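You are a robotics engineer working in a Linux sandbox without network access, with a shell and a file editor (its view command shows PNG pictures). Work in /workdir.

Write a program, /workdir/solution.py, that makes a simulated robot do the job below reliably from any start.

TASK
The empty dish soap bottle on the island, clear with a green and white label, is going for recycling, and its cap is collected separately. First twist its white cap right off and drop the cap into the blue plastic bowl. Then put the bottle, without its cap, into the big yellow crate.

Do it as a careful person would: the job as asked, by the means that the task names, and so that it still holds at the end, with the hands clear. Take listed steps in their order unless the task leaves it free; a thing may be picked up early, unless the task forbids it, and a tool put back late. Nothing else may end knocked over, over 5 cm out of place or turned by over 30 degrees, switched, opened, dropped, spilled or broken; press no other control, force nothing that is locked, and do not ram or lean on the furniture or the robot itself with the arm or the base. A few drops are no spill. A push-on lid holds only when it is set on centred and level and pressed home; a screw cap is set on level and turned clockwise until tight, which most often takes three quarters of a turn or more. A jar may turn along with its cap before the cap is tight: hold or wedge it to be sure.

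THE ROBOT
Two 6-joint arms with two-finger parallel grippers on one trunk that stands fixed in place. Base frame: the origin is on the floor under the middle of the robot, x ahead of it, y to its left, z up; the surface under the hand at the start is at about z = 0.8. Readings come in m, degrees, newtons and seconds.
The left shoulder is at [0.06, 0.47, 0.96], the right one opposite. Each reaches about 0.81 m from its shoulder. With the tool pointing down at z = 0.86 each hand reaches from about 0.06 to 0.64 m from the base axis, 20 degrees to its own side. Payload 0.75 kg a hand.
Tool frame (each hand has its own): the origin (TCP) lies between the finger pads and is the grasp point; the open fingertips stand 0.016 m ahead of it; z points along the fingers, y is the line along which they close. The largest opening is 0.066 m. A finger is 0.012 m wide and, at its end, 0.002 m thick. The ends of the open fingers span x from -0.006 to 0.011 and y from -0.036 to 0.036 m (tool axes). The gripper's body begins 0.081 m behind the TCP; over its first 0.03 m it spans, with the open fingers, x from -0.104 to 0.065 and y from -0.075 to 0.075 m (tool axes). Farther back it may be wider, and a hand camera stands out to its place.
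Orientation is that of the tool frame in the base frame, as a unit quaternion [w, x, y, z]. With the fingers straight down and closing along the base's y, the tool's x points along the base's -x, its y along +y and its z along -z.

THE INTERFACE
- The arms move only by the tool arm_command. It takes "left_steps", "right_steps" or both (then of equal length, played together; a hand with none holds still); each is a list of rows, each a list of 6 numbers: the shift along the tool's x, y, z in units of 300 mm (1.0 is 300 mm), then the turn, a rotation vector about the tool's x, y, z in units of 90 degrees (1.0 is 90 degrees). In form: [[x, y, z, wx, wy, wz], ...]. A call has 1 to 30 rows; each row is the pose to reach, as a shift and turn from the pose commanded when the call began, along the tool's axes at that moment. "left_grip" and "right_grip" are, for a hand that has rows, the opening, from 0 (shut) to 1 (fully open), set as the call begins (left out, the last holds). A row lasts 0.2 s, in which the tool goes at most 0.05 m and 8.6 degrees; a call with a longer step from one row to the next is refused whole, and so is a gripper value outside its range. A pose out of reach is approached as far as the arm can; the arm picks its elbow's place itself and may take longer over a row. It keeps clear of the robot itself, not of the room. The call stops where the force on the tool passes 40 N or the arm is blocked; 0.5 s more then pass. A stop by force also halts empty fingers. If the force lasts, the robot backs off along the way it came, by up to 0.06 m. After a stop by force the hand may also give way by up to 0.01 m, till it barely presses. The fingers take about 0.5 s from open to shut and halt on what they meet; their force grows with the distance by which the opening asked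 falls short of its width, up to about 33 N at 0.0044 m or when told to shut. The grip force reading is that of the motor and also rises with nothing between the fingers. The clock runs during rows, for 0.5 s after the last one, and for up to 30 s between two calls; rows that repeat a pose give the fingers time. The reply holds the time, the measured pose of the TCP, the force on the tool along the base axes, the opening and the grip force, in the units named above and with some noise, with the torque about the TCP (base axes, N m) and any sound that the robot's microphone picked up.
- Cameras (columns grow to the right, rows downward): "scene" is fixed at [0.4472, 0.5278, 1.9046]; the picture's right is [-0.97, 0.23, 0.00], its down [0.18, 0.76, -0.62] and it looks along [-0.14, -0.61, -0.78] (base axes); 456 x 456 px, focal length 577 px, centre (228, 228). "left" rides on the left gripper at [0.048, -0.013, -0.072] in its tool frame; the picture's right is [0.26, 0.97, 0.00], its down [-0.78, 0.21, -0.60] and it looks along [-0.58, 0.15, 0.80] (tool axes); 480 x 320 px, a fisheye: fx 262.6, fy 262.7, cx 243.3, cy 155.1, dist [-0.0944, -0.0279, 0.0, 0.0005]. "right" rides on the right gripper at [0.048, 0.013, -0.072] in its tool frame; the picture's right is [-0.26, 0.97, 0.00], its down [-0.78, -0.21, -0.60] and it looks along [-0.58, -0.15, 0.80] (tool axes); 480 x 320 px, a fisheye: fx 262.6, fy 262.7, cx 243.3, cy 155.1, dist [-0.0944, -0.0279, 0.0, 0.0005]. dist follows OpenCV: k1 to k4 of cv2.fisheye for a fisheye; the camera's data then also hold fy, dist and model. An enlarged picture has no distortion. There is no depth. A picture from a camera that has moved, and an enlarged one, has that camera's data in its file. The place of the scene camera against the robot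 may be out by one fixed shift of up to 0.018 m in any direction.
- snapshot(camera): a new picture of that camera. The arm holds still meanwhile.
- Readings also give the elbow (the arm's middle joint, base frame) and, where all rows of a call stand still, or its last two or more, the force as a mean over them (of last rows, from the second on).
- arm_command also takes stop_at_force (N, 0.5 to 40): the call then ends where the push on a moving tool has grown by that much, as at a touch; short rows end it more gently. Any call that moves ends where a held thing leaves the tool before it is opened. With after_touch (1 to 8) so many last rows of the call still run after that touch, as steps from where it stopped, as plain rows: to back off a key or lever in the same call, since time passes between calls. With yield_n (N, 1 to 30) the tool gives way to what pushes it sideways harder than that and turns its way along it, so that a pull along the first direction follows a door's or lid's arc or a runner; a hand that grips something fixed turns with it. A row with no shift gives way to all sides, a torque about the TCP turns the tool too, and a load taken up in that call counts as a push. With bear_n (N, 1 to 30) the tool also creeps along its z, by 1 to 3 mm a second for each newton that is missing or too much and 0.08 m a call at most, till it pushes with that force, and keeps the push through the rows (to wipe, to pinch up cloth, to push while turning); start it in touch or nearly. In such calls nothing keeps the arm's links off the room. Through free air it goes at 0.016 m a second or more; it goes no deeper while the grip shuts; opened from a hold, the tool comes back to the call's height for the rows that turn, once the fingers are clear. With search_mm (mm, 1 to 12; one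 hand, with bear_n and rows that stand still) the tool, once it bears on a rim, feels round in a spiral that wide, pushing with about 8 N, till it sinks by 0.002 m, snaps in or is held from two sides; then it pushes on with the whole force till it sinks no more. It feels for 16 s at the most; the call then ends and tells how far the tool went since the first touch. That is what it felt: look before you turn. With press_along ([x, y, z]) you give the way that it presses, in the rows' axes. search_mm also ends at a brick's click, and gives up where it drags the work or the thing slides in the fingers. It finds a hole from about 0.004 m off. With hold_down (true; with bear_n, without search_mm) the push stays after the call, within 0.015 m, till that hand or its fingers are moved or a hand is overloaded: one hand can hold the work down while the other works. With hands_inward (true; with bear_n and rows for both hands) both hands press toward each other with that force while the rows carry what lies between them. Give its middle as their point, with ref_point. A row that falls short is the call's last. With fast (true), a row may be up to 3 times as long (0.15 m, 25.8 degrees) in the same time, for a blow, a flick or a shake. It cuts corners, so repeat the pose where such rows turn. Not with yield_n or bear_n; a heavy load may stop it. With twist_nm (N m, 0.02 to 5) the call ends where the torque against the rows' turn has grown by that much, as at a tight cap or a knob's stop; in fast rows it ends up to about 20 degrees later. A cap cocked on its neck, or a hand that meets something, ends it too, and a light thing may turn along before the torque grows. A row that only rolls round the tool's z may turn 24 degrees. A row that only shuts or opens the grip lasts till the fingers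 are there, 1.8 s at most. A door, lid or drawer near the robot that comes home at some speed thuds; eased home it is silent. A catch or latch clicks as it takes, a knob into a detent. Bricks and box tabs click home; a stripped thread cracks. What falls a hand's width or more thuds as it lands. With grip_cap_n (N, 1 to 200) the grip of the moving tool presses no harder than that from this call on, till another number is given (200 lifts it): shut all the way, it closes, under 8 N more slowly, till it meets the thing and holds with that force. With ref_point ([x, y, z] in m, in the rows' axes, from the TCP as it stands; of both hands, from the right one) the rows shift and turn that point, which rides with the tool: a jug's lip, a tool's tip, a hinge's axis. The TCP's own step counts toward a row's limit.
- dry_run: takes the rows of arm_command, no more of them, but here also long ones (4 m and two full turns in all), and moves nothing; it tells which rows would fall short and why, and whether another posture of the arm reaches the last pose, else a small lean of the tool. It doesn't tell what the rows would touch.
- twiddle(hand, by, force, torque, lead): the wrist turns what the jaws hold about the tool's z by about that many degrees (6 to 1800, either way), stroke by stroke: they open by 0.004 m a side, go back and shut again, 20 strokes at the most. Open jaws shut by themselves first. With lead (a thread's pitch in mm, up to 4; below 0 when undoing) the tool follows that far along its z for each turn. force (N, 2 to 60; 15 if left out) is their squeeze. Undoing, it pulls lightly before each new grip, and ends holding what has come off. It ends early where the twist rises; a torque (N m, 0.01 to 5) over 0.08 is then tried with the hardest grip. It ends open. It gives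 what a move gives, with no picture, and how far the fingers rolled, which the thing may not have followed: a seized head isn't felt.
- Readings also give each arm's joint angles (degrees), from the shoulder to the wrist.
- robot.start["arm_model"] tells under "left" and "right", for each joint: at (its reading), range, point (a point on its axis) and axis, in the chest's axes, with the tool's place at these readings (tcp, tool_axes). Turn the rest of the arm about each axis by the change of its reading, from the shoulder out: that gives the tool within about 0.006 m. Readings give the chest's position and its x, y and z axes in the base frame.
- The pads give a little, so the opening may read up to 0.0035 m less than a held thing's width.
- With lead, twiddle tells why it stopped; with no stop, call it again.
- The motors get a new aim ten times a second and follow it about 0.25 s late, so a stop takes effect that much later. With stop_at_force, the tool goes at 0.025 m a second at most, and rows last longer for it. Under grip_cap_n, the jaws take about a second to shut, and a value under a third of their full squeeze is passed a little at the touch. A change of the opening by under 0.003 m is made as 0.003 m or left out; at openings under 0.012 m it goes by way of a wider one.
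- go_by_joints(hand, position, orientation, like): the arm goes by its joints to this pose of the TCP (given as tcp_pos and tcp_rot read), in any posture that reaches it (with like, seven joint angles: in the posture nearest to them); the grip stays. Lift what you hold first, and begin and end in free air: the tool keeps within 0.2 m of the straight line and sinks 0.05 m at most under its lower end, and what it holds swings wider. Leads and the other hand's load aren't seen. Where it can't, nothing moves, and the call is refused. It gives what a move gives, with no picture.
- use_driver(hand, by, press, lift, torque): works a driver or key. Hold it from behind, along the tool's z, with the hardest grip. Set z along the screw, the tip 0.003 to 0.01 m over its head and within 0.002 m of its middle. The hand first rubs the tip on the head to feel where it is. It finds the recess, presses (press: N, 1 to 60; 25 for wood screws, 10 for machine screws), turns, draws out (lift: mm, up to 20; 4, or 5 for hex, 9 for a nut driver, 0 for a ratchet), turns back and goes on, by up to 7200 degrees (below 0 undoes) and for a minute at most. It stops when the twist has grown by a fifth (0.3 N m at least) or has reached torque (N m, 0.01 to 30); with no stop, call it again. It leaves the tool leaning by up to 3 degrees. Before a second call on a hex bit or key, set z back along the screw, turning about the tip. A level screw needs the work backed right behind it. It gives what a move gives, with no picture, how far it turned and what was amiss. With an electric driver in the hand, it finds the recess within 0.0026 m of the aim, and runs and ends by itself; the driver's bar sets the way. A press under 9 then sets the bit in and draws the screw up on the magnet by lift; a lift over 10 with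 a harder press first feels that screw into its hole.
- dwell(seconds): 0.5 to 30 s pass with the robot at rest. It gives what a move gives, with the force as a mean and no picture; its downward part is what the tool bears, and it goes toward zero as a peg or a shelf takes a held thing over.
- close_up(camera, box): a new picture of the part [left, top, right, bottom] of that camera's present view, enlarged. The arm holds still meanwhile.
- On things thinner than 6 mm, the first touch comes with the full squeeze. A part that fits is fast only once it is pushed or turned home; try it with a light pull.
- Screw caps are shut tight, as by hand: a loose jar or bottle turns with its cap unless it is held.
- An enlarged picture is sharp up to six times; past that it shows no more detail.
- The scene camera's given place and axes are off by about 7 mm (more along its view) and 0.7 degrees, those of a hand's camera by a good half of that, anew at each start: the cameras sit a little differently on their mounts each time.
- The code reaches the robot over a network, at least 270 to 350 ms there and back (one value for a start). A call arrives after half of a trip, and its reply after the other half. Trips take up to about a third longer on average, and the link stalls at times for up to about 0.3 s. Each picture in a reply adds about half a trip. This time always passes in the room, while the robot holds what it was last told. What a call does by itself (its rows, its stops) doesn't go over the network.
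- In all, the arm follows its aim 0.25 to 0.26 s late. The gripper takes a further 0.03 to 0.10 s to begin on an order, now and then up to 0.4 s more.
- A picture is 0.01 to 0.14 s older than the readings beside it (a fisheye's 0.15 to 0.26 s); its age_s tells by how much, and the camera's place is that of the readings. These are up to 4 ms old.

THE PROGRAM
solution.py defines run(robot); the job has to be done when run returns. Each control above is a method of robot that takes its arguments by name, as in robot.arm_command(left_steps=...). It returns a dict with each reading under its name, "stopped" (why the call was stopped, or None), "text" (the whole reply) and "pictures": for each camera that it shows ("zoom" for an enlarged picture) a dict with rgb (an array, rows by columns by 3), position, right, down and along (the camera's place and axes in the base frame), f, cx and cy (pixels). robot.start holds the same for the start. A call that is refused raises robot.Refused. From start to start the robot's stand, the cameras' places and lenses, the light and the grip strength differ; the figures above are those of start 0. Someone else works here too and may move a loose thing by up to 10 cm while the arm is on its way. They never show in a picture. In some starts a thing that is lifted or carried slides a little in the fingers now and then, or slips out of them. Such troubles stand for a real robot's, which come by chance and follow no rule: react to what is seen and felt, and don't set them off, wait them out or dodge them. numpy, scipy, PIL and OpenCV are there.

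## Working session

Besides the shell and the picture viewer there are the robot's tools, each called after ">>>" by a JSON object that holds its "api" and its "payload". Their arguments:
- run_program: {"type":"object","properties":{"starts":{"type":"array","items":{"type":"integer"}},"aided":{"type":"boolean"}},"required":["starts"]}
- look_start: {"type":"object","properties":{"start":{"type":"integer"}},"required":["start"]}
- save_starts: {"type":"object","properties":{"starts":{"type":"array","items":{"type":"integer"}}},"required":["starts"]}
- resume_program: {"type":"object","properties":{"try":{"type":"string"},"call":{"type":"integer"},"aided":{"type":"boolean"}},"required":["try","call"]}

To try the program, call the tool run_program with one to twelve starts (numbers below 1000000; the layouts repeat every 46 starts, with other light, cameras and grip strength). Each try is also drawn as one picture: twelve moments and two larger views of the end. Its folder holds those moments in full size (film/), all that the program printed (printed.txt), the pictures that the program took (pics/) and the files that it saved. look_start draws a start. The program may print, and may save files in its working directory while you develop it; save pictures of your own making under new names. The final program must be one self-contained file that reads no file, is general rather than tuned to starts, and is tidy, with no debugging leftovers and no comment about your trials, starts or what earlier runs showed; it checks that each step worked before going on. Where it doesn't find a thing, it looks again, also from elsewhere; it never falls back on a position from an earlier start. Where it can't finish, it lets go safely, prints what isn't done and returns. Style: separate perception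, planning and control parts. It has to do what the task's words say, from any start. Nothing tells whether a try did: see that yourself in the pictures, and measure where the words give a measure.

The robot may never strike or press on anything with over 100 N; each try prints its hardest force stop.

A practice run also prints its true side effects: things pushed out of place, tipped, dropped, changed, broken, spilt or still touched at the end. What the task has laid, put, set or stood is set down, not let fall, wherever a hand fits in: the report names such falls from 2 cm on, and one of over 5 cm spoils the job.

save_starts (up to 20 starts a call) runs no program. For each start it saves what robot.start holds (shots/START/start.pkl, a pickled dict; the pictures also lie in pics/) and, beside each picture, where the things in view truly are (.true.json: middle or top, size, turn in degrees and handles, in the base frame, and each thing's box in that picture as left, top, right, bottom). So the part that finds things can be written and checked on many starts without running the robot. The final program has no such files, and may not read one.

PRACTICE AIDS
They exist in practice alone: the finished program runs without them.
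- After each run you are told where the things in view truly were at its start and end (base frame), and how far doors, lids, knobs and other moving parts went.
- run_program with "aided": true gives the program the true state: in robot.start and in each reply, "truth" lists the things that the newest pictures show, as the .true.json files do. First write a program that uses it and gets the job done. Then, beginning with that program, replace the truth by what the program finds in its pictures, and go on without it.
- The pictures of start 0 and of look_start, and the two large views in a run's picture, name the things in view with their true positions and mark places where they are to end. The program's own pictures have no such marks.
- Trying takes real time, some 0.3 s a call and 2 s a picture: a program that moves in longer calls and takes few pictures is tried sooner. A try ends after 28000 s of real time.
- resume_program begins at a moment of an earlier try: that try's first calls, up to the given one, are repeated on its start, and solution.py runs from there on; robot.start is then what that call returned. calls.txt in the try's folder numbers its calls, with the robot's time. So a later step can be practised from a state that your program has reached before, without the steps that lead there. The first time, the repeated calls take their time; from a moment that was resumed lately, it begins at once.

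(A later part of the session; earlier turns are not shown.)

```bash
cd /workdir && cat src/b_percept.py
```

```text
# ---------------------------------------------------------------------------------------------- perception

GOOD_SUPPORT, SURE_SUPPORT = 0.5, 0.7     # the share of an outline that lies on edges in a fair and in a sure match
CAP_ON_TABLE, CAP_IN_BOWL = 0.04, 0.3     # the least contrast of the loose cap against either ground
DIRECTIONS = 12                           # edge directions that the coarse search tells apart
EDGE, GREEN_EDGE, BRIGHT_EDGE = range(3)  # any edge; green on its inner side; brighter on its inner side


class View:
    """A picture with its camera, and the colour and edge maps that are made from it.

    `enlarge`, where the camera offers it, gives a sharper view of a box in the picture.
    """

    def __init__(self, picture, enlarge=None):
        self.rgb, self.enlarge, self._responses = np.asarray(picture["rgb"]), enlarge, []
        self.size = np.array(self.rgb.shape[1::-1])
        self.eye = np.array(picture["position"], float)
        left, _, right = np.linalg.svd(np.column_stack([picture[k] for k in ("right", "down", "along")]))
        self.axes = left @ right
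        self.focal = np.array([picture["f"], picture.get("fy", picture["f"])], float)
        self.centre = np.array([picture["cx"], picture["cy"]], float)
        self.fisheye = np.array(picture["dist"], float) if picture.get("model") == "fisheye" else None
        self.log = np.log(cv2.GaussianBlur(self.rgb.astype(np.float32), (0, 0), 0.7) + 12)
        red, green, blue = np.moveaxis(self.log, 2, 0)
        self.green = green - np.maximum(red, blue) > 0.17
        self.blue = (blue - red > 0.42) & (blue > green - 0.03)
        self.yellow = (np.minimum(red, green) - blue > 0.45) & (red - green < 0.42) & (green - red < 0.15)
        self.dark = (self.log.max(axis=2) < np.log(85)) & (np.ptp(self.log, axis=2) < 0.22)

    def _bend(self, theta):
        return theta * np.polyval([*self.fisheye[::-1], 1.0], theta ** 2)

    def project(self, points):
        local = (np.asarray(points) - self.eye) @ self.axes
        if self.fisheye is None:
            return local[..., :2] / np.maximum(local[..., 2:], 1e-3) * self.focal + self.centre
        theta = np.arctan2(np.hypot(local[..., 0], local[..., 1]), local[..., 2])
        radius = self._bend(np.minimum(theta, 1.2)) + 5 * np.maximum(theta - 1.2, 0)
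        return unit(local[..., :2]) * radius[..., None] * self.focal + self.centre

    def rays(self, pixels):
        flat = (np.asarray(pixels, float) - self.centre) / self.focal
        if self.fisheye is None:
            return unit(np.concatenate([flat, np.ones_like(flat[..., :1])], axis=-1)) @ self.axes.T
        table = np.linspace(0, 1.2, 200)
        theta = np.interp(np.linalg.norm(flat, axis=-1), self._bend(table), table)[..., None]
        return np.concatenate([unit(flat) * np.sin(theta), np.cos(theta)], axis=-1) @ self.axes.T

    def on_level(self, pixel, z):
        """The point at height z that a pixel shows, or None."""
        ray = self.rays(pixel)
        reach = (z - self.eye[2]) / ray[2] if abs(ray[2]) > 0.05 else -1
        return self.eye + reach * ray if reach > 0 else None

    def holds(self, pixels):
        inside = np.all((pixels > 2) & (pixels < self.size - 2), axis=-1)
        if self.fisheye is not None:
            inside &= np.linalg.norm((pixels - self.centre) / self.focal, axis=-1) < 0.9
        return inside

    def scale(self, point):
        """Pixels to the metre at a point."""
        return self.focal[0] / np.linalg.norm(point - self.eye)

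    def hide(self, point, radius):
        """Counts what lies behind a ball as hidden, like what lies behind the dark fingers."""
        columns, rows = np.meshgrid(*(np.arange(n) + 0.5 for n in self.size))
        u, v = self.project(point)
        self.dark |= np.hypot(columns - u, rows - v) < radius * self.scale(point)

    def closer(self, point, radius):
        """The sharpest view to be had of what lies within a radius of a point."""
        if self.enlarge is None:
            return self
        half = min(radius * self.scale(point), self.size.min() / 2)
        middle = np.clip(self.project(point), half, self.size - half)
        return self.enlarge(np.r_[middle - half, middle + half].round().astype(int).tolist())

    @staticmethod
    def sample(image, pixels):
        where = [pixels[..., 1] - 0.5, pixels[..., 0] - 0.5]
        return ndimage.map_coordinates(np.asarray(image, np.float32), where, order=1, mode="nearest")

    def responses(self):
        """How well each pixel's neighbourhood suits an edge with each normal, 0 to 1."""
        if not self._responses:
            smooth = cv2.GaussianBlur(self.log, (0, 0), 0.8)
            gx, gy = (cv2.Sobel(smooth, cv2.CV_32F, dx, 1 - dx, ksize=3) / 8 for dx in (1, 0))
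            turns = np.arange(DIRECTIONS) * np.pi / DIRECTIONS
            slopes = [np.linalg.norm(gx * np.float32(np.cos(a)) + gy * np.float32(np.sin(a)), axis=2) for a in turns]
            for k, slope in enumerate(slopes):
                clean = np.maximum(slope - 2.0 * slopes[(k + DIRECTIONS // 2) % DIRECTIONS], 0)
                spread = cv2.dilate(clean / (clean + 0.025), np.ones((3, 3), np.uint8))
                self._responses.append(cv2.GaussianBlur(spread, (0, 0), 1.0))
        return self._responses


@dataclass
class Outline:
    """Points on a thing's visible edges, each with the edge's direction, a way to its inner side and its kind."""
    points: np.ndarray
    along: np.ndarray
    inward: np.ndarray
    kinds: np.ndarray

    @staticmethod
    def join(parts):
        return Outline(*(np.concatenate([getattr(p, k) for p in parts]) for k in ("points", "along", "inward", "kinds")))

    def seen_in(self, view):
        """The points' pixels and the edges' normals there, which point to the inner side."""
        pixels = view.project(self.points)
        tangents = unit(view.project(self.points + 1e-4 * self.along) - pixels)
        normals = tangents[:, ::-1] * [1, -1]
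        inner = np.sum((view.project(self.points + 1e-4 * self.inward) - pixels) * normals, axis=1)
        return pixels, normals * np.where(inner < 0, -1, 1)[:, None]


class RoundThing:
    """Draws the rims and sides of something round for an eye, whose height along the axis tells which rims show."""

    def __init__(self, sighting, eye, eye_height):
        self.sighting, self.axis, self.eye_height = sighting, sighting.axis, eye_height
        offset = across(eye - sighting.foot, self.axis)
        self.distance, self.near = np.linalg.norm(offset), unit(offset)
        self.side = np.cross(self.axis, self.near)

    def _radial(self, turns):
        return np.cos(turns)[:, None] * self.near + np.sin(turns)[:, None] * self.side

    def _limb(self, radius):
        return np.arccos(min(radius / max(self.distance, 1e-6), 0.95))

    def rim(self, height, radius, count, front, body, kind=EDGE):
        """The front or back arc of a rim. Body is +1 where the wall rises from the rim and -1 where it hangs."""
        limb = self._limb(radius)
        share = (np.arange(count) + 0.5) / count * 2 - 1
        radial = self._radial(0.92 * limb * share if front else np.pi + (np.pi - limb) * share)
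        inward = np.tile(body * self.axis, (count, 1)) if front else -radial
        return Outline(self.sighting.at(height) + radius * radial, np.cross(self.axis, radial), inward,
                       np.full(count, kind))

    def sides(self, bottom, top, radius, count, kind=EDGE):
        heights = np.tile(bottom + (top - bottom) * (np.arange(count) + 0.5) / count, 2)
        radial = self._radial(np.repeat([-1, 1], count) * self._limb(radius))
        return Outline(self.sighting.foot + heights[:, None] * self.axis + radius * radial,
                       np.tile(self.axis, (2 * count, 1)), -radial, np.full(2 * count, kind))


def band_outline(thing):
    """The label's green lower part."""
    return [thing.rim(BAND_BOTTOM, BODY_RADIUS, 10, True, +1, GREEN_EDGE),
            thing.rim(BAND_TOP, BODY_RADIUS, 14, True, -1, GREEN_EDGE),
            thing.sides(BAND_BOTTOM, BAND_TOP, BODY_RADIUS, 4, GREEN_EDGE)]


def label_outline(thing):
    """The label's white upper part."""
    parts = [thing.sides(BAND_TOP, LABEL_TOP, BODY_RADIUS, 10), thing.rim(LABEL_TOP, BODY_RADIUS, 16, True, -1)]
    if thing.eye_height > LABEL_TOP + 0.02:
        parts.append(thing.rim(LABEL_TOP, BODY_RADIUS, 16, False, -1))
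    return parts


def cap_outline(thing):
    if thing.eye_height > CAP_TOP:
        return [thing.rim(CAP_TOP, CAP_RADIUS, 30, False, -1, BRIGHT_EDGE),
                thing.rim(CAP_BOTTOM, CAP_RADIUS, 12, True, +1),
                thing.sides(CAP_BOTTOM, CAP_TOP, CAP_RADIUS, 3, BRIGHT_EDGE)]
    return [thing.rim(CAP_TOP, CAP_RADIUS, 14, True, -1),
            thing.rim(RING_BOTTOM, RING_OUTER, 16, False, +1),
            thing.sides(CAP_BOTTOM, CAP_TOP, CAP_RADIUS, 6)]


def ring_outline(thing):
    """The white ring that stays on the neck."""
    upper, lower = (RING_TOP, RING_BOTTOM) if thing.eye_height > RING_TOP else (RING_BOTTOM, RING_TOP)
    body = 1 if upper > lower else -1
    return [thing.rim(upper, RING_OUTER, 20, False, body), thing.rim(lower, RING_OUTER, 16, True, body),
            thing.rim(upper, RING_INNER, 12, True, -body), thing.rim(upper, RING_INNER, 12, False, body)]


def capped_bottle(thing):
    return band_outline(thing) + label_outline(thing) + cap_outline(thing)


def open_bottle(thing):
    return band_outline(thing) + label_outline(thing) + ring_outline(thing)


def edges_near(view, pixels, normals, kinds, reach):
    """For each outline point, the offset along its normal to the likeliest edge, and that edge's strength."""
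    offsets = np.arange(-reach - 1, reach + 1.01, 0.25)
    line = pixels[:, None] + normals[:, None] * offsets[:, None]
    tangents = (normals[:, ::-1] * [1, -1])[:, None]
    colour = np.stack([sum(view.sample(view.log[..., c], line + k * tangents) for k in (-1.2, 0, 1.2)) / 3
                       for c in range(3)], axis=-1)
    step, offsets = colour[:, 8:] - colour[:, :-8], offsets[4:-4]
    strength = np.linalg.norm(step, axis=2) / np.sqrt(3)
    greener = step[..., 1] - (step[..., 0] + step[..., 2]) / 2 > 0.01
    brighter = step.sum(axis=2) > 0
    strength *= np.where(kinds[:, None] == GREEN_EDGE, greener, np.where(kinds[:, None] == BRIGHT_EDGE, brighter, True))
    peaks = strength >= ndimage.maximum_filter1d(strength, 7, axis=1)
    peaks[:, [0, -1]] = False
    merit = peaks * strength / (strength + 0.06) * np.exp(-(offsets / reach) ** 2)
    best = merit.argmax(axis=1)
    rows = np.arange(len(best))
    return offsets[best], strength[rows, best] * peaks[rows, best]


class Aligner:
    """Finds a round thing in a view by laying its outline over the picture's edges.

    The unknowns are the shift of a point on its axis (at the height `pivot`) and the lean of the axis. They are
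    counted in units of how far the guess may be out: `spread` in metres and `lean` in degrees.
    """

    def __init__(self, view, shape, guess, pivot, spread, lean):
        self.view, self.shape, self.guess, self.pivot, self.spread, self.lean = view, shape, guess, pivot, spread, lean
        sight = unit(guess.at(pivot) - view.eye)
        sideways = unit(np.cross(guess.axis, sight))
        self.shifts = np.array([sideways, np.cross(sight, sideways), sight])
        self.leans = np.array([sideways, np.cross(guess.axis, sideways)])

    def sighting(self, x):
        axis = unit(self.guess.axis + np.radians(self.lean) * x[3:] @ self.leans)
        return Sighting(self.guess.at(self.pivot) + self.spread * x[:3] @ self.shifts - self.pivot * axis, axis)

    def outline(self, x):
        eye_height = (self.view.eye - self.guess.foot) @ self.guess.axis
        return Outline.join(self.shape(RoundThing(self.sighting(x), self.view.eye, eye_height)))

    def pixels(self, x):
        return self.view.project(self.outline(x).points)

    def _trial_values(self, k):
        """Values of an unknown that lie close enough for one of them to match the picture's shape."""
        moved = self.pixels(np.eye(5)[k]) - self.pixels(np.zeros(5))
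        change = np.percentile(np.linalg.norm(moved - moved.mean(axis=0), axis=1), 80)
        count = int(np.clip(np.round(1.8 * change / 4.0), 0, 3))
        return np.linspace(-1.8, 1.8, 2 * count + 3)[1:-1] * (count + 1) / (count + 0.5)

    def candidates(self, keep):
        """Slides the outline, at several distances and leans, over the picture and returns the best matches."""
        view = self.view
        sigma = self.spread * view.scale(self.guess.at(self.pivot))
        reach = int(np.clip(2.5 * sigma, 6, 110))
        grid = np.arange(-reach, reach + 1)
        far = 0.012 * (grid[:, None] ** 2 + grid ** 2) / sigma ** 2
        pad = 2 * reach + 1
        maps = [np.pad(m, pad, constant_values=0.15) for m in view.responses()]
        green = np.pad(cv2.blur(view.green.astype(np.float32), (3, 3)), pad, constant_values=0.3)
        found = []
        for rest in itertools.product(*(self._trial_values(k) for k in (2, 3, 4))):
            x = np.array([0, 0, *rest])
            outline = self.outline(x)
            pixels, normals = outline.seen_in(view)
            which = np.round(np.arctan2(normals[:, 1], normals[:, 0]) / np.pi * DIRECTIONS).astype(int) % DIRECTIONS
            total = np.zeros((pad, pad), np.float32)
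            for pixel, normal, k, kind in zip(pixels, normals, which, outline.kinds):
                u, v = np.clip(pixel, 2 - reach, view.size + reach - 3).astype(int) + pad - reach
                patch = maps[k][v:v + pad, u:u + pad]
                if kind == GREEN_EDGE:
                    u, v = np.array([u, v]) + np.round(2 * normal).astype(int)
                    patch = patch * (0.4 + green[v:v + pad, u:u + pad])
                total += patch
            total = total / len(pixels) - far - 0.006 * x @ x
            v, u = np.unravel_index(total.argmax(), total.shape)
            found.append((total[v, u], x, pixels + [u - reach, v - reach]))
        found.sort(key=lambda f: -f[0])
        return [least_squares(lambda y: np.r_[(self.pixels(y) - goal).ravel() / 4, y], x, max_nfev=8).x
                for _, x, goal in found[:keep]]

    def refine(self, x):
        """Pulls the outline onto the nearest edges; returns the unknowns and the share of it that lies on edges."""
        for reach in (5, 3.5, 2.5, 2, 2):
            outline = self.outline(x)
            pixels, normals = outline.seen_in(self.view)
            offsets, strength = edges_near(self.view, pixels, normals, outline.kinds, reach)
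            weights = self.view.holds(pixels) * strength / (strength + 0.05)
            slopes = np.stack([np.sum((self.pixels(x + 0.01 * e) - pixels) * normals, axis=1) / 0.01
                               for e in np.eye(5)], axis=1)
            change = np.zeros(5)
            for _ in range(6):
                firm = weights / (1 + ((slopes @ change - offsets) / (0.3 * reach)) ** 2)
                change = np.linalg.solve(slopes.T @ (slopes * firm[:, None]) + np.eye(5), slopes.T @ (firm * offsets) - x)
            x = x + change
        on_edge = (strength > 0.03) & (np.abs(slopes @ change - offsets) < 1.0) & self.view.holds(pixels)
        free = self.view.holds(pixels) & (self.view.sample(self.view.dark, pixels + 2 * normals) < 0.5)
        return x, np.sum(on_edge & free) / max(free.sum(), 0.6 * len(free))

    def best(self, keep=4):
        fits = [self.refine(x) for x in [np.zeros(5), *self.candidates(keep)]]
        x, support = max(fits, key=lambda fit: fit[1] - 0.008 * fit[0] @ fit[0])
        return replace(self.sighting(x), support=float(support))


# A finger's edges as its hand's camera sees them: (start, end, samples) in tool axes, y from the inner face.
FINGER_EDGES = (((0.0144, 0.0138, -0.012), (0.0085, 0.0024, 0.016), 12),
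                ((0.0075, 0.0002, 0.016), (-0.0001, 0.0002, 0.016), 3),
                ((-0.0011, 0.0001, 0.016), (-0.0189, 0.0049, -0.035), 16))


def finger_outline(tool, opening):
    parts = []
    for side, (start, end, count) in itertools.product((-1, 1), FINGER_EDGES):
        start, end, core = ((np.array(p) + [0, opening / 2, 0]) * [1, side, 1] for p in (start, end, (0.002, 0.006, -0.01)))
        points = start + (end - start) * np.linspace(0.12, 0.88, count)[:, None]
        parts.append(Outline(tool.point + points @ tool.axes.T, np.tile(tool.axes @ unit(end - start), (count, 1)),
                             (core - points) @ tool.axes.T, np.full(count, EDGE)))
    return Outline.join(parts)


def camera_offset(view, tool, opening, brightness):
    """How far a hand's camera sits from its given place, in tool axes, judged from the dark fingers' outline."""
    outline = finger_outline(tool, opening)
    _, normals = outline.seen_in(view)

    def pixels(offset):
        return view.project(outline.points - (offset @ tool.axes.T)[..., None, :])

    span = np.arange(-0.012, 0.0121, 0.0012)
    trials = np.array(list(itertools.product(span, span, span[::2]))) @ (tool.axes.T @ view.axes).T
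    soft = cv2.GaussianBlur(brightness, (0, 0), 1.5)
    tried = pixels(trials)
    offset = trials[np.mean(view.sample(soft, tried - 3 * normals) - view.sample(soft, tried + 3 * normals), axis=1).argmax()]
    for reach in (5, 2.5, 2):
        steps = np.arange(-reach - 1, reach + 1.01, 0.25)
        profile = view.sample(brightness, pixels(offset)[:, None] + normals[:, None] * steps[:, None])
        fall = profile[:, :-8] - profile[:, 8:]
        edge = pixels(offset) + normals * steps[4:-4][fall.argmax(axis=1), None]
        clear = fall.max(axis=1) > 0.1
        offset = least_squares(lambda o: np.r_[clear * np.sum((pixels(o) - edge) * normals, axis=1), o / 0.006],
                               offset, loss="soft_l1", f_scale=0.5, x_scale=0.001).x
    return offset, float(np.mean(clear & (np.abs(np.sum((pixels(offset) - edge) * normals, axis=1)) < 1)))
```

```bash
cd /workdir && cat src/b2_find.py
```

```text
def on_island(points):
    """Whether points are on the part of the island that lies before the robot."""
    return (0.15 < points[..., 0]) & (points[..., 0] < 0.70) & (np.abs(points[..., 1]) < 0.75)


def patches(view, mask, least, z):
    """The patches of a mask that lie over the island, the largest first: each one's pixels and middle at height z."""
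    closed = ndimage.binary_closing(mask, iterations=2).astype(np.uint8)
    count, labels, stats, _ = cv2.connectedComponentsWithStats(closed)
    for k in sorted((k for k in range(1, count) if stats[k, 4] >= least), key=lambda k: -stats[k, 4]):
        pixels = np.argwhere(labels == k)[:, ::-1] + 0.5
        middle = view.on_level(pixels.mean(axis=0), z)
        if middle is not None and on_island(middle):
            yield pixels, middle


def follow(view, guess, shape, pivot, spread=0.005, lean=1.5):
    """The thing as a view shows it near where it was expected, or None if it isn't there."""
    seen = Aligner(view, shape, guess, pivot, spread, lean).best()
    near = np.linalg.norm(seen.at(pivot) - guess.at(pivot)) < 4 * spread
    return seen if near and seen.support > GOOD_SUPPORT else None


def green_bands(view, z):
    """The middles of the green patches that could be the label's band at height z, the likeliest first."""
    bands = []
    for pixels, middle in patches(view, view.green, 8, z):
        slant = np.hypot(*unit(middle - view.eye)[:2])
        expected = 2 * BODY_RADIUS * (BAND_TOP - BAND_BOTTOM) * slant * view.scale(middle) ** 2
        bands.append((abs(np.log(len(pixels) / expected)), middle))
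    return [middle for misfit, middle in sorted(bands, key=lambda band: band[0]) if misfit < 2.2]


def standing_guesses(view):
    """Upright bottles that would explain the green patches in a view."""
    return [Sighting(at_height(band + 0.75 * BODY_RADIUS * unit(across(band - view.eye, UP)), TABLE_Z), UP)
            for band in green_bands(view, TABLE_Z + BAND_MIDDLE)[:3]]


def lying_guesses(view):
    """Lying bottles that would explain the green patches in a view, either way round, by the patches' shape."""
    def greenness(band, heading):
        axis = level(heading)
        near = unit(across(view.eye - band, axis))
        turns = np.radians(np.linspace(-60, 60, 9))[:, None]
        skin = band + BODY_RADIUS * (np.cos(turns) * near + np.sin(turns) * np.cross(axis, near))
        pixels = view.project(skin + np.linspace(BAND_BOTTOM, BAND_TOP, 5)[:, None, None] * axis - BAND_MIDDLE * axis)
        return view.sample(view.green, pixels - pixels.mean(axis=(0, 1)) + view.project(band)).mean()

    guesses = []
    for band in green_bands(view, TABLE_Z + 1.7 * BODY_RADIUS)[:2]:
        axis = level(max(range(0, 180, 5), key=partial(greenness, band)))
        middle = band - 0.7 * BODY_RADIUS * unit(across(view.eye - band, axis))
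        guesses += [rested(Sighting(middle - BAND_MIDDLE * way, way)) for way in (axis, -axis)]
    return guesses


def rested(bottle, sight=UP):
    """A sighting of the bottle, slid along the line of sight until it stands or lies on the table."""
    axis, z = (UP, TABLE_Z + MIDDLE) if bottle.upright else (unit(across(bottle.axis, UP)), TABLE_Z + BODY_RADIUS)
    middle = bottle.at(MIDDLE)
    return replace(bottle, foot=middle + sight * (z - middle[2]) / sight[2] - MIDDLE * axis, axis=axis)


def find_bottle(view):
    """The bottle wherever a view shows it: standing or lying, with its cap or without."""
    fits = []
    for guess in itertools.chain.from_iterable(guesses(view) for guesses in (standing_guesses, lying_guesses)):
        close = view.closer(guess.at(MIDDLE), 0.14)
        for shape in (capped_bottle, open_bottle):
            if seen := follow(close, guess, shape, MIDDLE, 0.014, 2.5):
                fits.append(replace(seen, capped=shape is capped_bottle))
        if any(fit.support > SURE_SUPPORT for fit in fits):
            break
    best = max(fits, key=lambda fit: fit.support, default=None)
    return best and rested(best, best.at(MIDDLE) - view.eye)


def refind_bottle(view, expected, shape, pivot):
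    """The bottle in a hand camera's first view of it: where it is expected, else at any patch of its green."""
    guesses = [expected, *(standing_guesses if expected.upright else lying_guesses)(view)[:2]]
    return next(filter(None, (follow(view, guess, shape, pivot, 0.02, 4.0) for guess in guesses)), None)


def bottle_distance(bottle, points):
    heights = np.clip((points - bottle.foot) @ bottle.axis, 0, RING_TOP)
    radii = np.interp(heights, (0.16, 0.19), (BODY_RADIUS, RING_OUTER))
    return np.linalg.norm(points - bottle.foot - heights[..., None] * bottle.axis, axis=-1) - radii


def bowl_wall(offsets, height):
    """How far level offsets from the bowl's middle lie outside its wall at a height."""
    flare = np.interp(height / BOWL_HEIGHT, (0, 0.25, 0.5, 1), (0.44, 0.66, 0.81, 1))
    return np.linalg.norm(offsets, axis=-1) - BOWL_RADIUS * flare


def crate_wall(offsets, _height):
    """How far level offsets from the crate's middle lie outside its wall."""
    return np.max(np.abs(offsets) - np.array(CRATE_SIZE) / 2, axis=-1)


@dataclass
class Container:
    """An open, upright container: its wall and height, the middle of its base, and its turn."""
    wall: Callable
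    height: float
    foot: np.ndarray
    turn: float = 0.0

    def outside(self, points, height):
        """How far points lie outside the wall, taken at a height."""
        return self.wall((points[..., :2] - self.foot[:2]) @ rotation(self.turn * UP)[:2, :2], height)

    def contains(self, point):
        return self.outside(point, self.height) < 0

    def distance(self, points):
        heights = points[..., 2] - self.foot[2]
        return np.maximum(self.outside(points, heights), heights - self.height)


def fit_container(view, mask, first, width):
    """Shifts and turns a container until its silhouette covers one colour, which dark things may hide.

    Returns how much of the colour it explains, the share of it that shows the colour, and the container.
    """
    scale = view.scale(first.foot + 0.6 * first.height * UP)
    middle = view.project(first.foot + 0.6 * first.height * UP)
    low, high = np.maximum(middle - 1.1 * width * scale, 0), np.minimum(middle + 1.1 * width * scale, view.size)
    pitch = max(np.sqrt(np.prod(high - low) / 5000), 1)
    grid = np.stack(np.meshgrid(*(np.arange(a + pitch / 2, b, pitch) for a, b in zip(low, high))), axis=-1)
    rays, coloured = view.rays(grid), view.sample(mask, grid)
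    free = view.holds(grid) & (rays[..., 2] < -0.05) & ((view.sample(view.dark, grid) < 0.5) | (coloured > 0.5))
    rays, coloured = rays[free], coloured[free]
    heights = np.linspace(0, first.height, 6)[:, None]
    crossings = view.eye + ((TABLE_Z + heights - view.eye[2]) / rays[:, 2])[..., None] * rays

    def placed(x):
        return replace(first, foot=first.foot + np.r_[x[:2] * width, 0], turn=first.turn + 90 * x[2])

    def covered(x):
        return np.clip(0.5 - placed(x).outside(crossings, heights).min(axis=0) * scale / (2 * pitch), 0, 1)

    options = dict(initial_simplex=np.vstack([np.zeros(3), 0.2 * np.eye(3)]), xatol=0.004, fatol=1)
    fit = minimize(lambda x: -covered(x) @ (coloured - 0.45), np.zeros(3), method="Nelder-Mead", options=options)
    container, inside = placed(fit.x), covered(fit.x)
    whole = (0.8 * width * view.scale(container.foot) / pitch) ** 2
    return -fit.fun / whole, inside @ coloured / max(inside.sum(), 0.4 * whole), container


def find_container(view, mask, wall, height, width, turns):
    fits = [fit_container(view, mask, Container(wall, height, at_height(middle, TABLE_Z), turn), width)
            for _, middle in itertools.islice(patches(view, mask, 60, TABLE_Z + 0.6 * height), 4) for turn in turns]
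    _, support, container = max(fits, key=lambda fit: fit[0], default=(0, 0, None))
    return container if support > 0.6 else None


def find_bowl(view):
    return find_container(view, view.blue, bowl_wall, BOWL_HEIGHT, 2 * BOWL_RADIUS, turns=(0,))


def find_crate(view):
    return find_container(view, view.yellow, crate_wall, CRATE_HEIGHT, max(CRATE_SIZE), turns=(0, 60, 120))


def in_plain_sight(view, points, obstacles):
    """Whether the lines of sight to points pass clear of obstacles, each of which gives its distance from points."""
    sight = (view.eye - points) / (view.eye[2] - points[..., 2:])
    return np.all([distance(points + rise * sight) > 0 for distance in obstacles for rise in np.arange(0, 0.22, 0.015)],
                  axis=0)


def cap_contrast(view, points):
    """How much warmer in tint than all round it a pale spot of the cap's size is, at each of these points."""
    def circles(radii, count):
        offsets = [radius * CAP_RADIUS * level(360 * k / count) for radius in radii for k in range(count)]
        return view.project(points[..., None, :] + offsets)

    spot, ring = circles((0.25, 0.55), 6), circles((1.8,), 12)
    warmth = cv2.GaussianBlur(view.log[..., 0] - view.log[..., 2], (0, 0), 1.0)
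    hidden = (view.sample(view.dark & ~view.blue, ring) > 0.5) | ~view.holds(ring)
    ground = np.sort(np.where(hidden, -1, view.sample(warmth, ring)), axis=-1)[..., -2]
    pale = view.sample((np.ptp(view.log, axis=2) < 0.3) & (view.log.max(axis=2) > np.log(60)), spot).mean(axis=-1) > 0.8
    contrast = np.percentile(view.sample(warmth, spot), 25, axis=-1) - ground
    return contrast * (pale & view.holds(spot).all(axis=-1) & (hidden.mean(axis=-1) < 0.3))


def find_loose_cap(view, near, reach, allowed=on_island, least=CAP_ON_TABLE):
    """The cap where it lies within reach of a point, at a place that is allowed, or None."""
    span = np.linspace(-reach, reach, int(np.clip(reach / 0.001, 40, 200)))
    points = np.stack(np.meshgrid(near[0] + span, near[1] + span, [TABLE_Z + 0.010]), axis=-1)[:, :, 0]
    contrast = cap_contrast(view, points) * allowed(points)
    if contrast.max() < least:
        return None
    labels, _ = ndimage.label(contrast > 0.5 * contrast.max())
    return Sighting(at_height(points[labels == labels.flat[contrast.argmax()]].mean(axis=0), TABLE_Z), UP)


def find_cap_in_bowl(view):
    bowl = find_bowl(view)
    return bowl and find_loose_cap(view.closer(bowl.foot, 0.12), bowl.foot, BOWL_RADIUS,
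                                   lambda points: bowl.outside(points, BOWL_HEIGHT / 2) < 0, CAP_IN_BOWL)
```

```bash
cd /workdir && cat src/c_plan.py
```

```text
# ------------------------------------------------------------------------------------------------ planning

SHOULDERS = {"left": np.array([0.06, 0.47, 0.96]), "right": np.array([0.06, -0.47, 0.96])}
ARM_LENGTH, HAND_LENGTH = 0.606, 0.200    # from the shoulder to the wrist at full stretch; from there to the TCP
LEAST_SLACK, LEVEL_REACH = 0.015, 0.72    # beyond the level reach, the wrist of a level hand is stretched out
BODY_GRIP, CAP_GRIP, NECK_GRIP = 0.125, 0.218, 0.183   # the TCP's height on the bottle in each grasp
CLEAR_HEIGHT = TABLE_Z + CAP_TOP + 0.06   # the TCP passes over all the job's things at this height

# Balls that fill the open hand: x, y, z in tool axes, and radius.
HAND_BALLS = np.array([(0.002, y, 0.010, 0.007) for y in (-0.033, 0.033)]
                      + [(0.0, y, -0.035, 0.018) for y in (-0.043, 0.043)]
                      + [(x, y, -0.100, 0.022) for x in (-0.085, -0.04, 0.005, 0.045) for y in (-0.055, 0.0, 0.055)]
                      + [(0.0, 0.0, z, 0.045) for z in (-0.15, -0.20)])


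def bearing(side, point):
    return heading_of(point - SHOULDERS[side])


def spread_of(side, point):
    """How far a point is from a shoulder, measured level."""
    return np.linalg.norm(across(point - SHOULDERS[side], UP))


def aimed(side, point, pitch, vertical=UP):
    """A tool at a point, pitched down in its arm's own plane. `vertical` is the way up as its camera sees it."""
    normal = level(bearing(side, point) + 90)
    z = rotation((90 + pitch) * normal) @ unit(across(vertical, normal))
    y = unit(np.cross(vertical, z)) if pitch < 80 else normal
    return Pose(point, np.column_stack([np.cross(y, z), y, z]))


def standing_off(side, point, back, up, pitch):
    """A tool that stands above a point and nearer to its shoulder."""
    return aimed(side, point - back * level(bearing(side, point)) + up * UP, pitch)


def slack(side, pose):
    """How much farther the arm could stretch than a pose needs."""
    return ARM_LENGTH - np.linalg.norm(pose.backed(HAND_LENGTH).point - SHOULDERS[side])


def drawn_in(side, pose):
    """A pose, brought as much nearer to the shoulder as the arm needs to reach it."""
    wrist = pose.backed(HAND_LENGTH).point
    room = np.sqrt(max((ARM_LENGTH - LEAST_SLACK) ** 2 - (wrist[2] - SHOULDERS[side][2]) ** 2, 0))
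    return pose.shifted(-max(spread_of(side, wrist) - room, 0) * level(bearing(side, wrist)))


def carried(side, pose, place, z):
    """A pose taken round the shoulder to a height over a place, so that what is held keeps its lean."""
    swept = rotation((bearing(side, place) - bearing(side, pose.point)) * UP)
    return drawn_in(side, Pose(at_height(place, z), swept @ pose.axes))


def raised(side, pose):
    return carried(side, pose, pose.point, max(pose.point[2], CLEAR_HEIGHT))


def parked(side):
    return aimed(side, SHOULDERS[side] + [0.26, 0.0, 0.20], 80)


def vantages(side):
    """Poses from which a hand's camera sees its side of the island and the middle."""
    inward = -np.sign(SHOULDERS[side][1])
    return [aimed(side, SHOULDERS[side] + 0.28 * level(inward * sweep) + 0.20 * UP, 90) for sweep in (0, 30, 60)]


def route(side, start, end, step):
    """Poses from one to another, swung round the shoulder, so that the wrist stays in its arm's plane."""
    shoulder = SHOULDERS[side]
    sweep = (bearing(side, end.point) - bearing(side, start.point) + 180) % 360 - 180
    unswept = rotation(-sweep * UP)
    shift = unswept @ (end.point - shoulder) - (start.point - shoulder)
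    turn = rotation_vector(start.axes.T @ unswept @ end.axes)
    arc = np.radians(abs(sweep)) * max(spread_of(side, start.point), spread_of(side, end.point))
    count = int(np.ceil(max(np.hypot(np.linalg.norm(shift), arc) / step, (np.linalg.norm(turn) + abs(sweep)) / 8, 1)))
    poses = []
    for share in np.arange(1, count + 1) / count:
        swept = rotation(share * sweep * UP)
        poses.append(Pose(shoulder + swept @ (start.point - shoulder + share * shift),
                          swept @ start.axes @ rotation(share * turn)))
    return poses


def clearance(side, pose, obstacles):
    """How far the hand and the forearm keep from obstacles, each of which gives its distance from points."""
    forearm = pose.backed(HAND_LENGTH).point - np.outer((0.06, 0.12, 0.18), level(bearing(side, pose.point)))
    centres = np.vstack([pose.point + HAND_BALLS[:, :3] @ pose.axes.T, forearm])
    radii = np.r_[HAND_BALLS[:, 3], np.full(len(forearm), 0.035)]
    return min(np.min(distance(centres) - radii) for distance in obstacles)


def descent(side, pose):
    """The waypoints by which a hand comes from a clear height down to a pose."""
    near = drawn_in(side, pose.backed(0.10))
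    return [raised(side, near), near, pose]


def roomiest(side, poses, obstacles, waypoints):
    """The first pose that the arm reaches with room to spare on its way there, else the least tight one, or None."""
    def room(pose):
        way = [p for start, end in itertools.pairwise(waypoints(pose)) for p in route(side, start, end, 0.03)]
        return min(0.012, *(clearance(side, p, obstacles) for p in way))

    best = max((pose for pose in poses if slack(side, pose) > LEAST_SLACK), key=room, default=None)
    return best if best and room(best) > -0.01 else None


def riding(pose, thing):
    """Gives the pose that belongs to a later sighting of a thing as this pose belongs to this one."""
    def grasp(later):
        turn = swing(thing.axis, later.axis)
        return Pose(later.foot + turn @ (pose.point - thing.foot), turn @ pose.axes)
    return grasp


def moved_with(thing, before, after):
    """Where a held thing is when the tool has gone from one pose to another."""
    turn = after.axes @ before.axes.T
    return replace(thing, foot=after.point + turn @ (thing.foot - before.point), axis=turn @ thing.axis)


def body_grasp(bottle):
    return aimed("left", bottle.at(BODY_GRIP), 15, bottle.axis)


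def cap_grasp(bottle):
    upright = aimed("right", bottle.at(CAP_GRIP), 90)
    return Pose(upright.point, swing(UP, bottle.axis) @ upright.axes)


def neck_grasp(bottle):
    return aimed("right", bottle.at(NECK_GRIP), 55, bottle.axis)


def lying_grasps(bottle):
    """Ways for the right hand to take a lying bottle from above, the best first."""
    for pitch, height in itertools.product((90, 80, 70), (0.10, 0.08, 0.12, 0.06, 0.14)):
        _, natural, z = aimed("right", bottle.at(height), pitch).axes.T
        y = unit(np.cross(z, bottle.axis))
        y = y if y @ natural > 0 else -y
        yield Pose(bottle.at(height), np.column_stack([np.cross(y, z), y, z]))


def loose_cap_grasps(side, cap):
    """Ways to take the cap off the table with the fingertips, the best first."""
    middle = cap.at((CAP_TOP - CAP_BOTTOM) / 2)
    steep = [aimed(side, middle, 90).rolled(roll) for roll in (0, 45, -45, 90, -90, 135, -135)]
    return [pose.backed(0.009) for pose in steep + [aimed(side, middle, pitch) for pitch in (75, 60, 45)]]


def drop_poses(side, bowl):
    """Poses from which the cap falls into the bowl, the lowest and most central first."""
    return [standing_off(side, bowl.foot, back, up, pitch)
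            for up in (0.085, 0.11, 0.14, 0.18) for back in (0.015, 0.04) for pitch in range(70, 24, -5)]


def over_bowl(side, bowl, up=0.23):
    """A pose from which a hand's camera sees into the bowl, as steep as the arm's reach allows."""
    poses = [standing_off(side, bowl.foot, 0.12, up, pitch) for pitch in (75, 70, 65, 60)]
    return next((pose for pose in poses if slack(side, pose) > LEAST_SLACK), drawn_in(side, poses[-1]))


def over_bottle(bottle):
    """A clear pose from which the right hand's camera sees the bottle."""
    back, pitch = (0.07, 75) if bottle.upright else (0.06, 90)
    return drawn_in("right", standing_off("right", at_height(bottle.at(MIDDLE), CLEAR_HEIGHT), back, 0.02, pitch))


def workroom(point):
    """How far within both hands' reach a bottle at a point is, for the left to hold it and the right to open it."""
    return min(LEVEL_REACH - spread_of("left", point), slack("right", cap_grasp(Sighting(point, UP))) - 0.005)


def work_place(bowl, crate):
    """The best place for opening the bottle, on the table between the bowl and the crate."""
    places = np.linspace(bowl.foot, crate.foot, 60)
    return max(places, key=lambda p: min(workroom(p), *(c.outside(p, c.height) - 0.06 for c in (bowl, crate))))


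def hang(bottle, opening):
    """The least and the most that the bottle can reach below the TCP. An upright one hangs by its cone's width."""
    if not bottle.upright:
        return BODY_RADIUS - 0.008, BODY_RADIUS + 0.020
    height = np.interp(opening, (0.025, 0.050), (0.203, 0.168))
    return height - 0.008, height + (0.022 if opening < 0.027 else 0.006)
```

```bash
cd /workdir && cat src/d_control.py
```

```text
# ------------------------------------------------------------------------------------------------- control

class Setback(Exception):
    """Something didn't work out: a move ended early, a thing wasn't where it had been, or a grasp didn't hold."""


class Link:
    """Calls the robot and keeps its latest readings."""

    def __init__(self, robot):
        self.robot, self.readings = robot, robot.start

    def call(self, name, **arguments):
        try:
            reply = getattr(self.robot, name)(**arguments)
        except self.robot.Refused as refusal:
            raise Setback(refusal) from refusal
        if "left_tcp_pos" in reply:
            self.readings = reply
        return reply


class SceneCamera:
    """The fixed camera."""

    def __init__(self, link):
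        self.link = link

    def _enlarge(self, box):
        return View(self.link.call("close_up", camera="scene", box=box)["pictures"]["zoom"])

    def look(self):
        return View(self.link.call("snapshot", camera="scene")["pictures"]["scene"], self._enlarge)


class Arm:
    """One arm with its gripper and its camera."""

    def __init__(self, link, side):
        self.link, self.side = link, side
        view = View(link.readings["pictures"][side])
        self.mount = Pose(self.pose.local(view.eye), self.pose.axes.T @ view.axes)
        self.finger_pictures = []
        self.camera_offset = np.zeros(3)
        self._calibrate(view, self.pose)

    def _reading(self, name):
        return self.link.readings[f"{self.side}_{name}"]

    @property
    def pose(self):
        w, x, y, z = self._reading("tcp_rot")
        return Pose(np.array(self._reading("tcp_pos"), float), Rotation.from_quat([x, y, z, w]).as_matrix())

    @property
    def opening(self):
        return self._reading("gripper_width")

    def _calibrate(self, view, tool):
        """Refines the camera's place on the hand from the first few pictures of the open fingers."""
        if self.opening > 0.065 and len(self.finger_pictures) < 4:
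            self.finger_pictures.append(np.clip(view.log.max(axis=2), np.log(42), np.log(150)))
            offset, support = camera_offset(view, tool, self.opening, np.mean(self.finger_pictures, axis=0))
            if support > GOOD_SUPPORT:
                self.camera_offset = offset

    def look(self):
        view = View(self.link.call("snapshot", camera=self.side)["pictures"][self.side])
        axes = view.axes @ self.mount.axes.T
        self._calibrate(view, Pose(view.eye - axes @ self.mount.point, axes))
        view.eye = view.eye + axes @ self.camera_offset
        return view

    def _call(self, name, **arguments):
        if stopped := self.link.call(name, **arguments)["stopped"]:
            raise Setback(f"the {self.side} hand was stopped ({stopped})")

    def _command(self, rows, grip=None):
        """Plays rows of a shift in metres and a turn in degrees."""
        arguments = {f"{self.side}_steps": (np.array(rows, float) / np.repeat([0.3, 90.0], 3)).tolist()}
        if grip is not None:
            arguments[f"{self.side}_grip"] = float(grip)
        self._call("arm_command", **arguments)

    def _follow(self, waypoints, step):
        poses = [self.pose]
        for waypoint in waypoints:
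            poses += route(self.side, poses[-1], waypoint, step)
        for first in range(0, len(poses) - 1, 30):
            start = poses[first]
            self._command([[*start.local(pose.point), *rotation_vector(start.axes.T @ pose.axes)]
                           for pose in poses[first + 1:first + 31]])

    def _arrive(self, target, step):
        """Makes up for a large lag of the soft joints, and checks that the hand got there."""
        if np.linalg.norm(self.pose.point - target.point) > 0.022:
            self._follow([target], step)
        if np.linalg.norm(self.pose.point - target.point) > 0.035:
            raise Setback(f"the {self.side} hand fell short of its aim")

    def move(self, *waypoints, step=0.035):
        """Goes through the poses, by at most `step` a row."""
        self._follow(waypoints, step)
        self._arrive(waypoints[-1], step)

    def ease_to(self, target):
        """Comes to a pose in two stages; the second takes up what the joints' friction left of the first."""
        poses = route(self.side, self.pose, target, np.linalg.norm(target.point - self.pose.point) / 4.9 + 1e-4)
        self._follow([poses[len(poses) // 2]], 0.02)
        self.move(target, step=0.02)

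    def swing_to(self, target):
        """Goes to a pose joint by joint, which takes the wrist through its stretched-out posture."""
        x, y, z, w = Rotation.from_matrix(target.axes).as_quat().tolist()
        posture = [*self._reading("joint angles")[:4], 0.0, 0.0, 0.0]
        self._call("go_by_joints", hand=self.side, position=target.point.tolist(), orientation=[w, x, y, z],
                   like=posture)
        self._arrive(target, 0.02)

    def home_in(self, thing, track, grasp, standoffs, tolerance):
        """Comes to the grasp of a thing by the hand's camera, with a new look at each stand-off.

        `track(view, thing)` sights the thing anew, and `grasp(thing)` is the pose that takes it. The tolerance is
        along the tool's axes. Returns the last sighting.
        """
        def sighted():
            if seen := track(self.look(), thing):
                return seen
            raise Setback(f"the {self.side} hand lost sight of what it went for")

        for standoff in (*standoffs, 0.0):
            self.ease_to(grasp(thing).backed(standoff))
            thing = sighted()
        for allowance in (1.0, 1.0, 1.5, 2.0):
            if np.all(np.abs(self.pose.local(grasp(thing).point)) < allowance * np.array(tolerance)):
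                return thing
            self.move(grasp(thing).backed(0.02), grasp(thing), step=0.012)
            thing = sighted()
        raise Setback(f"the {self.side} hand didn't come close enough to its grasp")

    def lower_to(self, highest, lowest):
        """Lowers the hand in short steps between two heights, until it or what it holds stands on something."""
        self.ease_to(Pose(at_height(self.pose.point, highest), self.pose.axes))
        for _ in range(12):
            height, push = self.pose.point[2], self._reading("wrist_force")[2]
            if height < lowest:
                return
            self._follow([self.pose.shifted(-0.006 * UP)], 0.003)
            if height - self.pose.point[2] < 0.003 and self._reading("wrist_force")[2] > np.clip(push, 6, 9) + 5:
                return

    def roll(self, angle, rise=0.0, pace=15.0):
        """Rolls the tool about its own axis while it draws back by `rise`."""
        count = int(np.ceil(abs(angle) / pace))
        self._command([[0, 0, -rise * k / count, 0, 0, angle * k / count] for k in range(1, count + 1)])

    def grip(self, opening):
        """Sets the fingers' opening, from 0 to 1."""
        self._command([[0] * 6], grip=opening)

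    def take(self, widths, name):
        """Shuts the fingers and checks that they came to rest at a thing's width."""
        self.grip(0)
        self.check_hold(widths, name)

    def check_hold(self, widths, name):
        if not within(self.opening, widths):
            raise Setback(f"the {self.side} hand doesn't have the {name}")

    def release(self):
        """Opens the fingers and backs out along them."""
        self.grip(1)
        if self.pose.point[2] < CLEAR_HEIGHT:
            self.move(drawn_in(self.side, self.pose.backed(0.08)), step=0.015)

    def park(self):
        """Rises clear of the things on the table and goes to the arm's own side."""
        if self._reading("joint angles")[5] < 10:
            self.swing_to(standing_off(self.side, self.pose.point, 0.10, 0.11, 55))
        self.move(raised(self.side, self.pose), parked(self.side))
```

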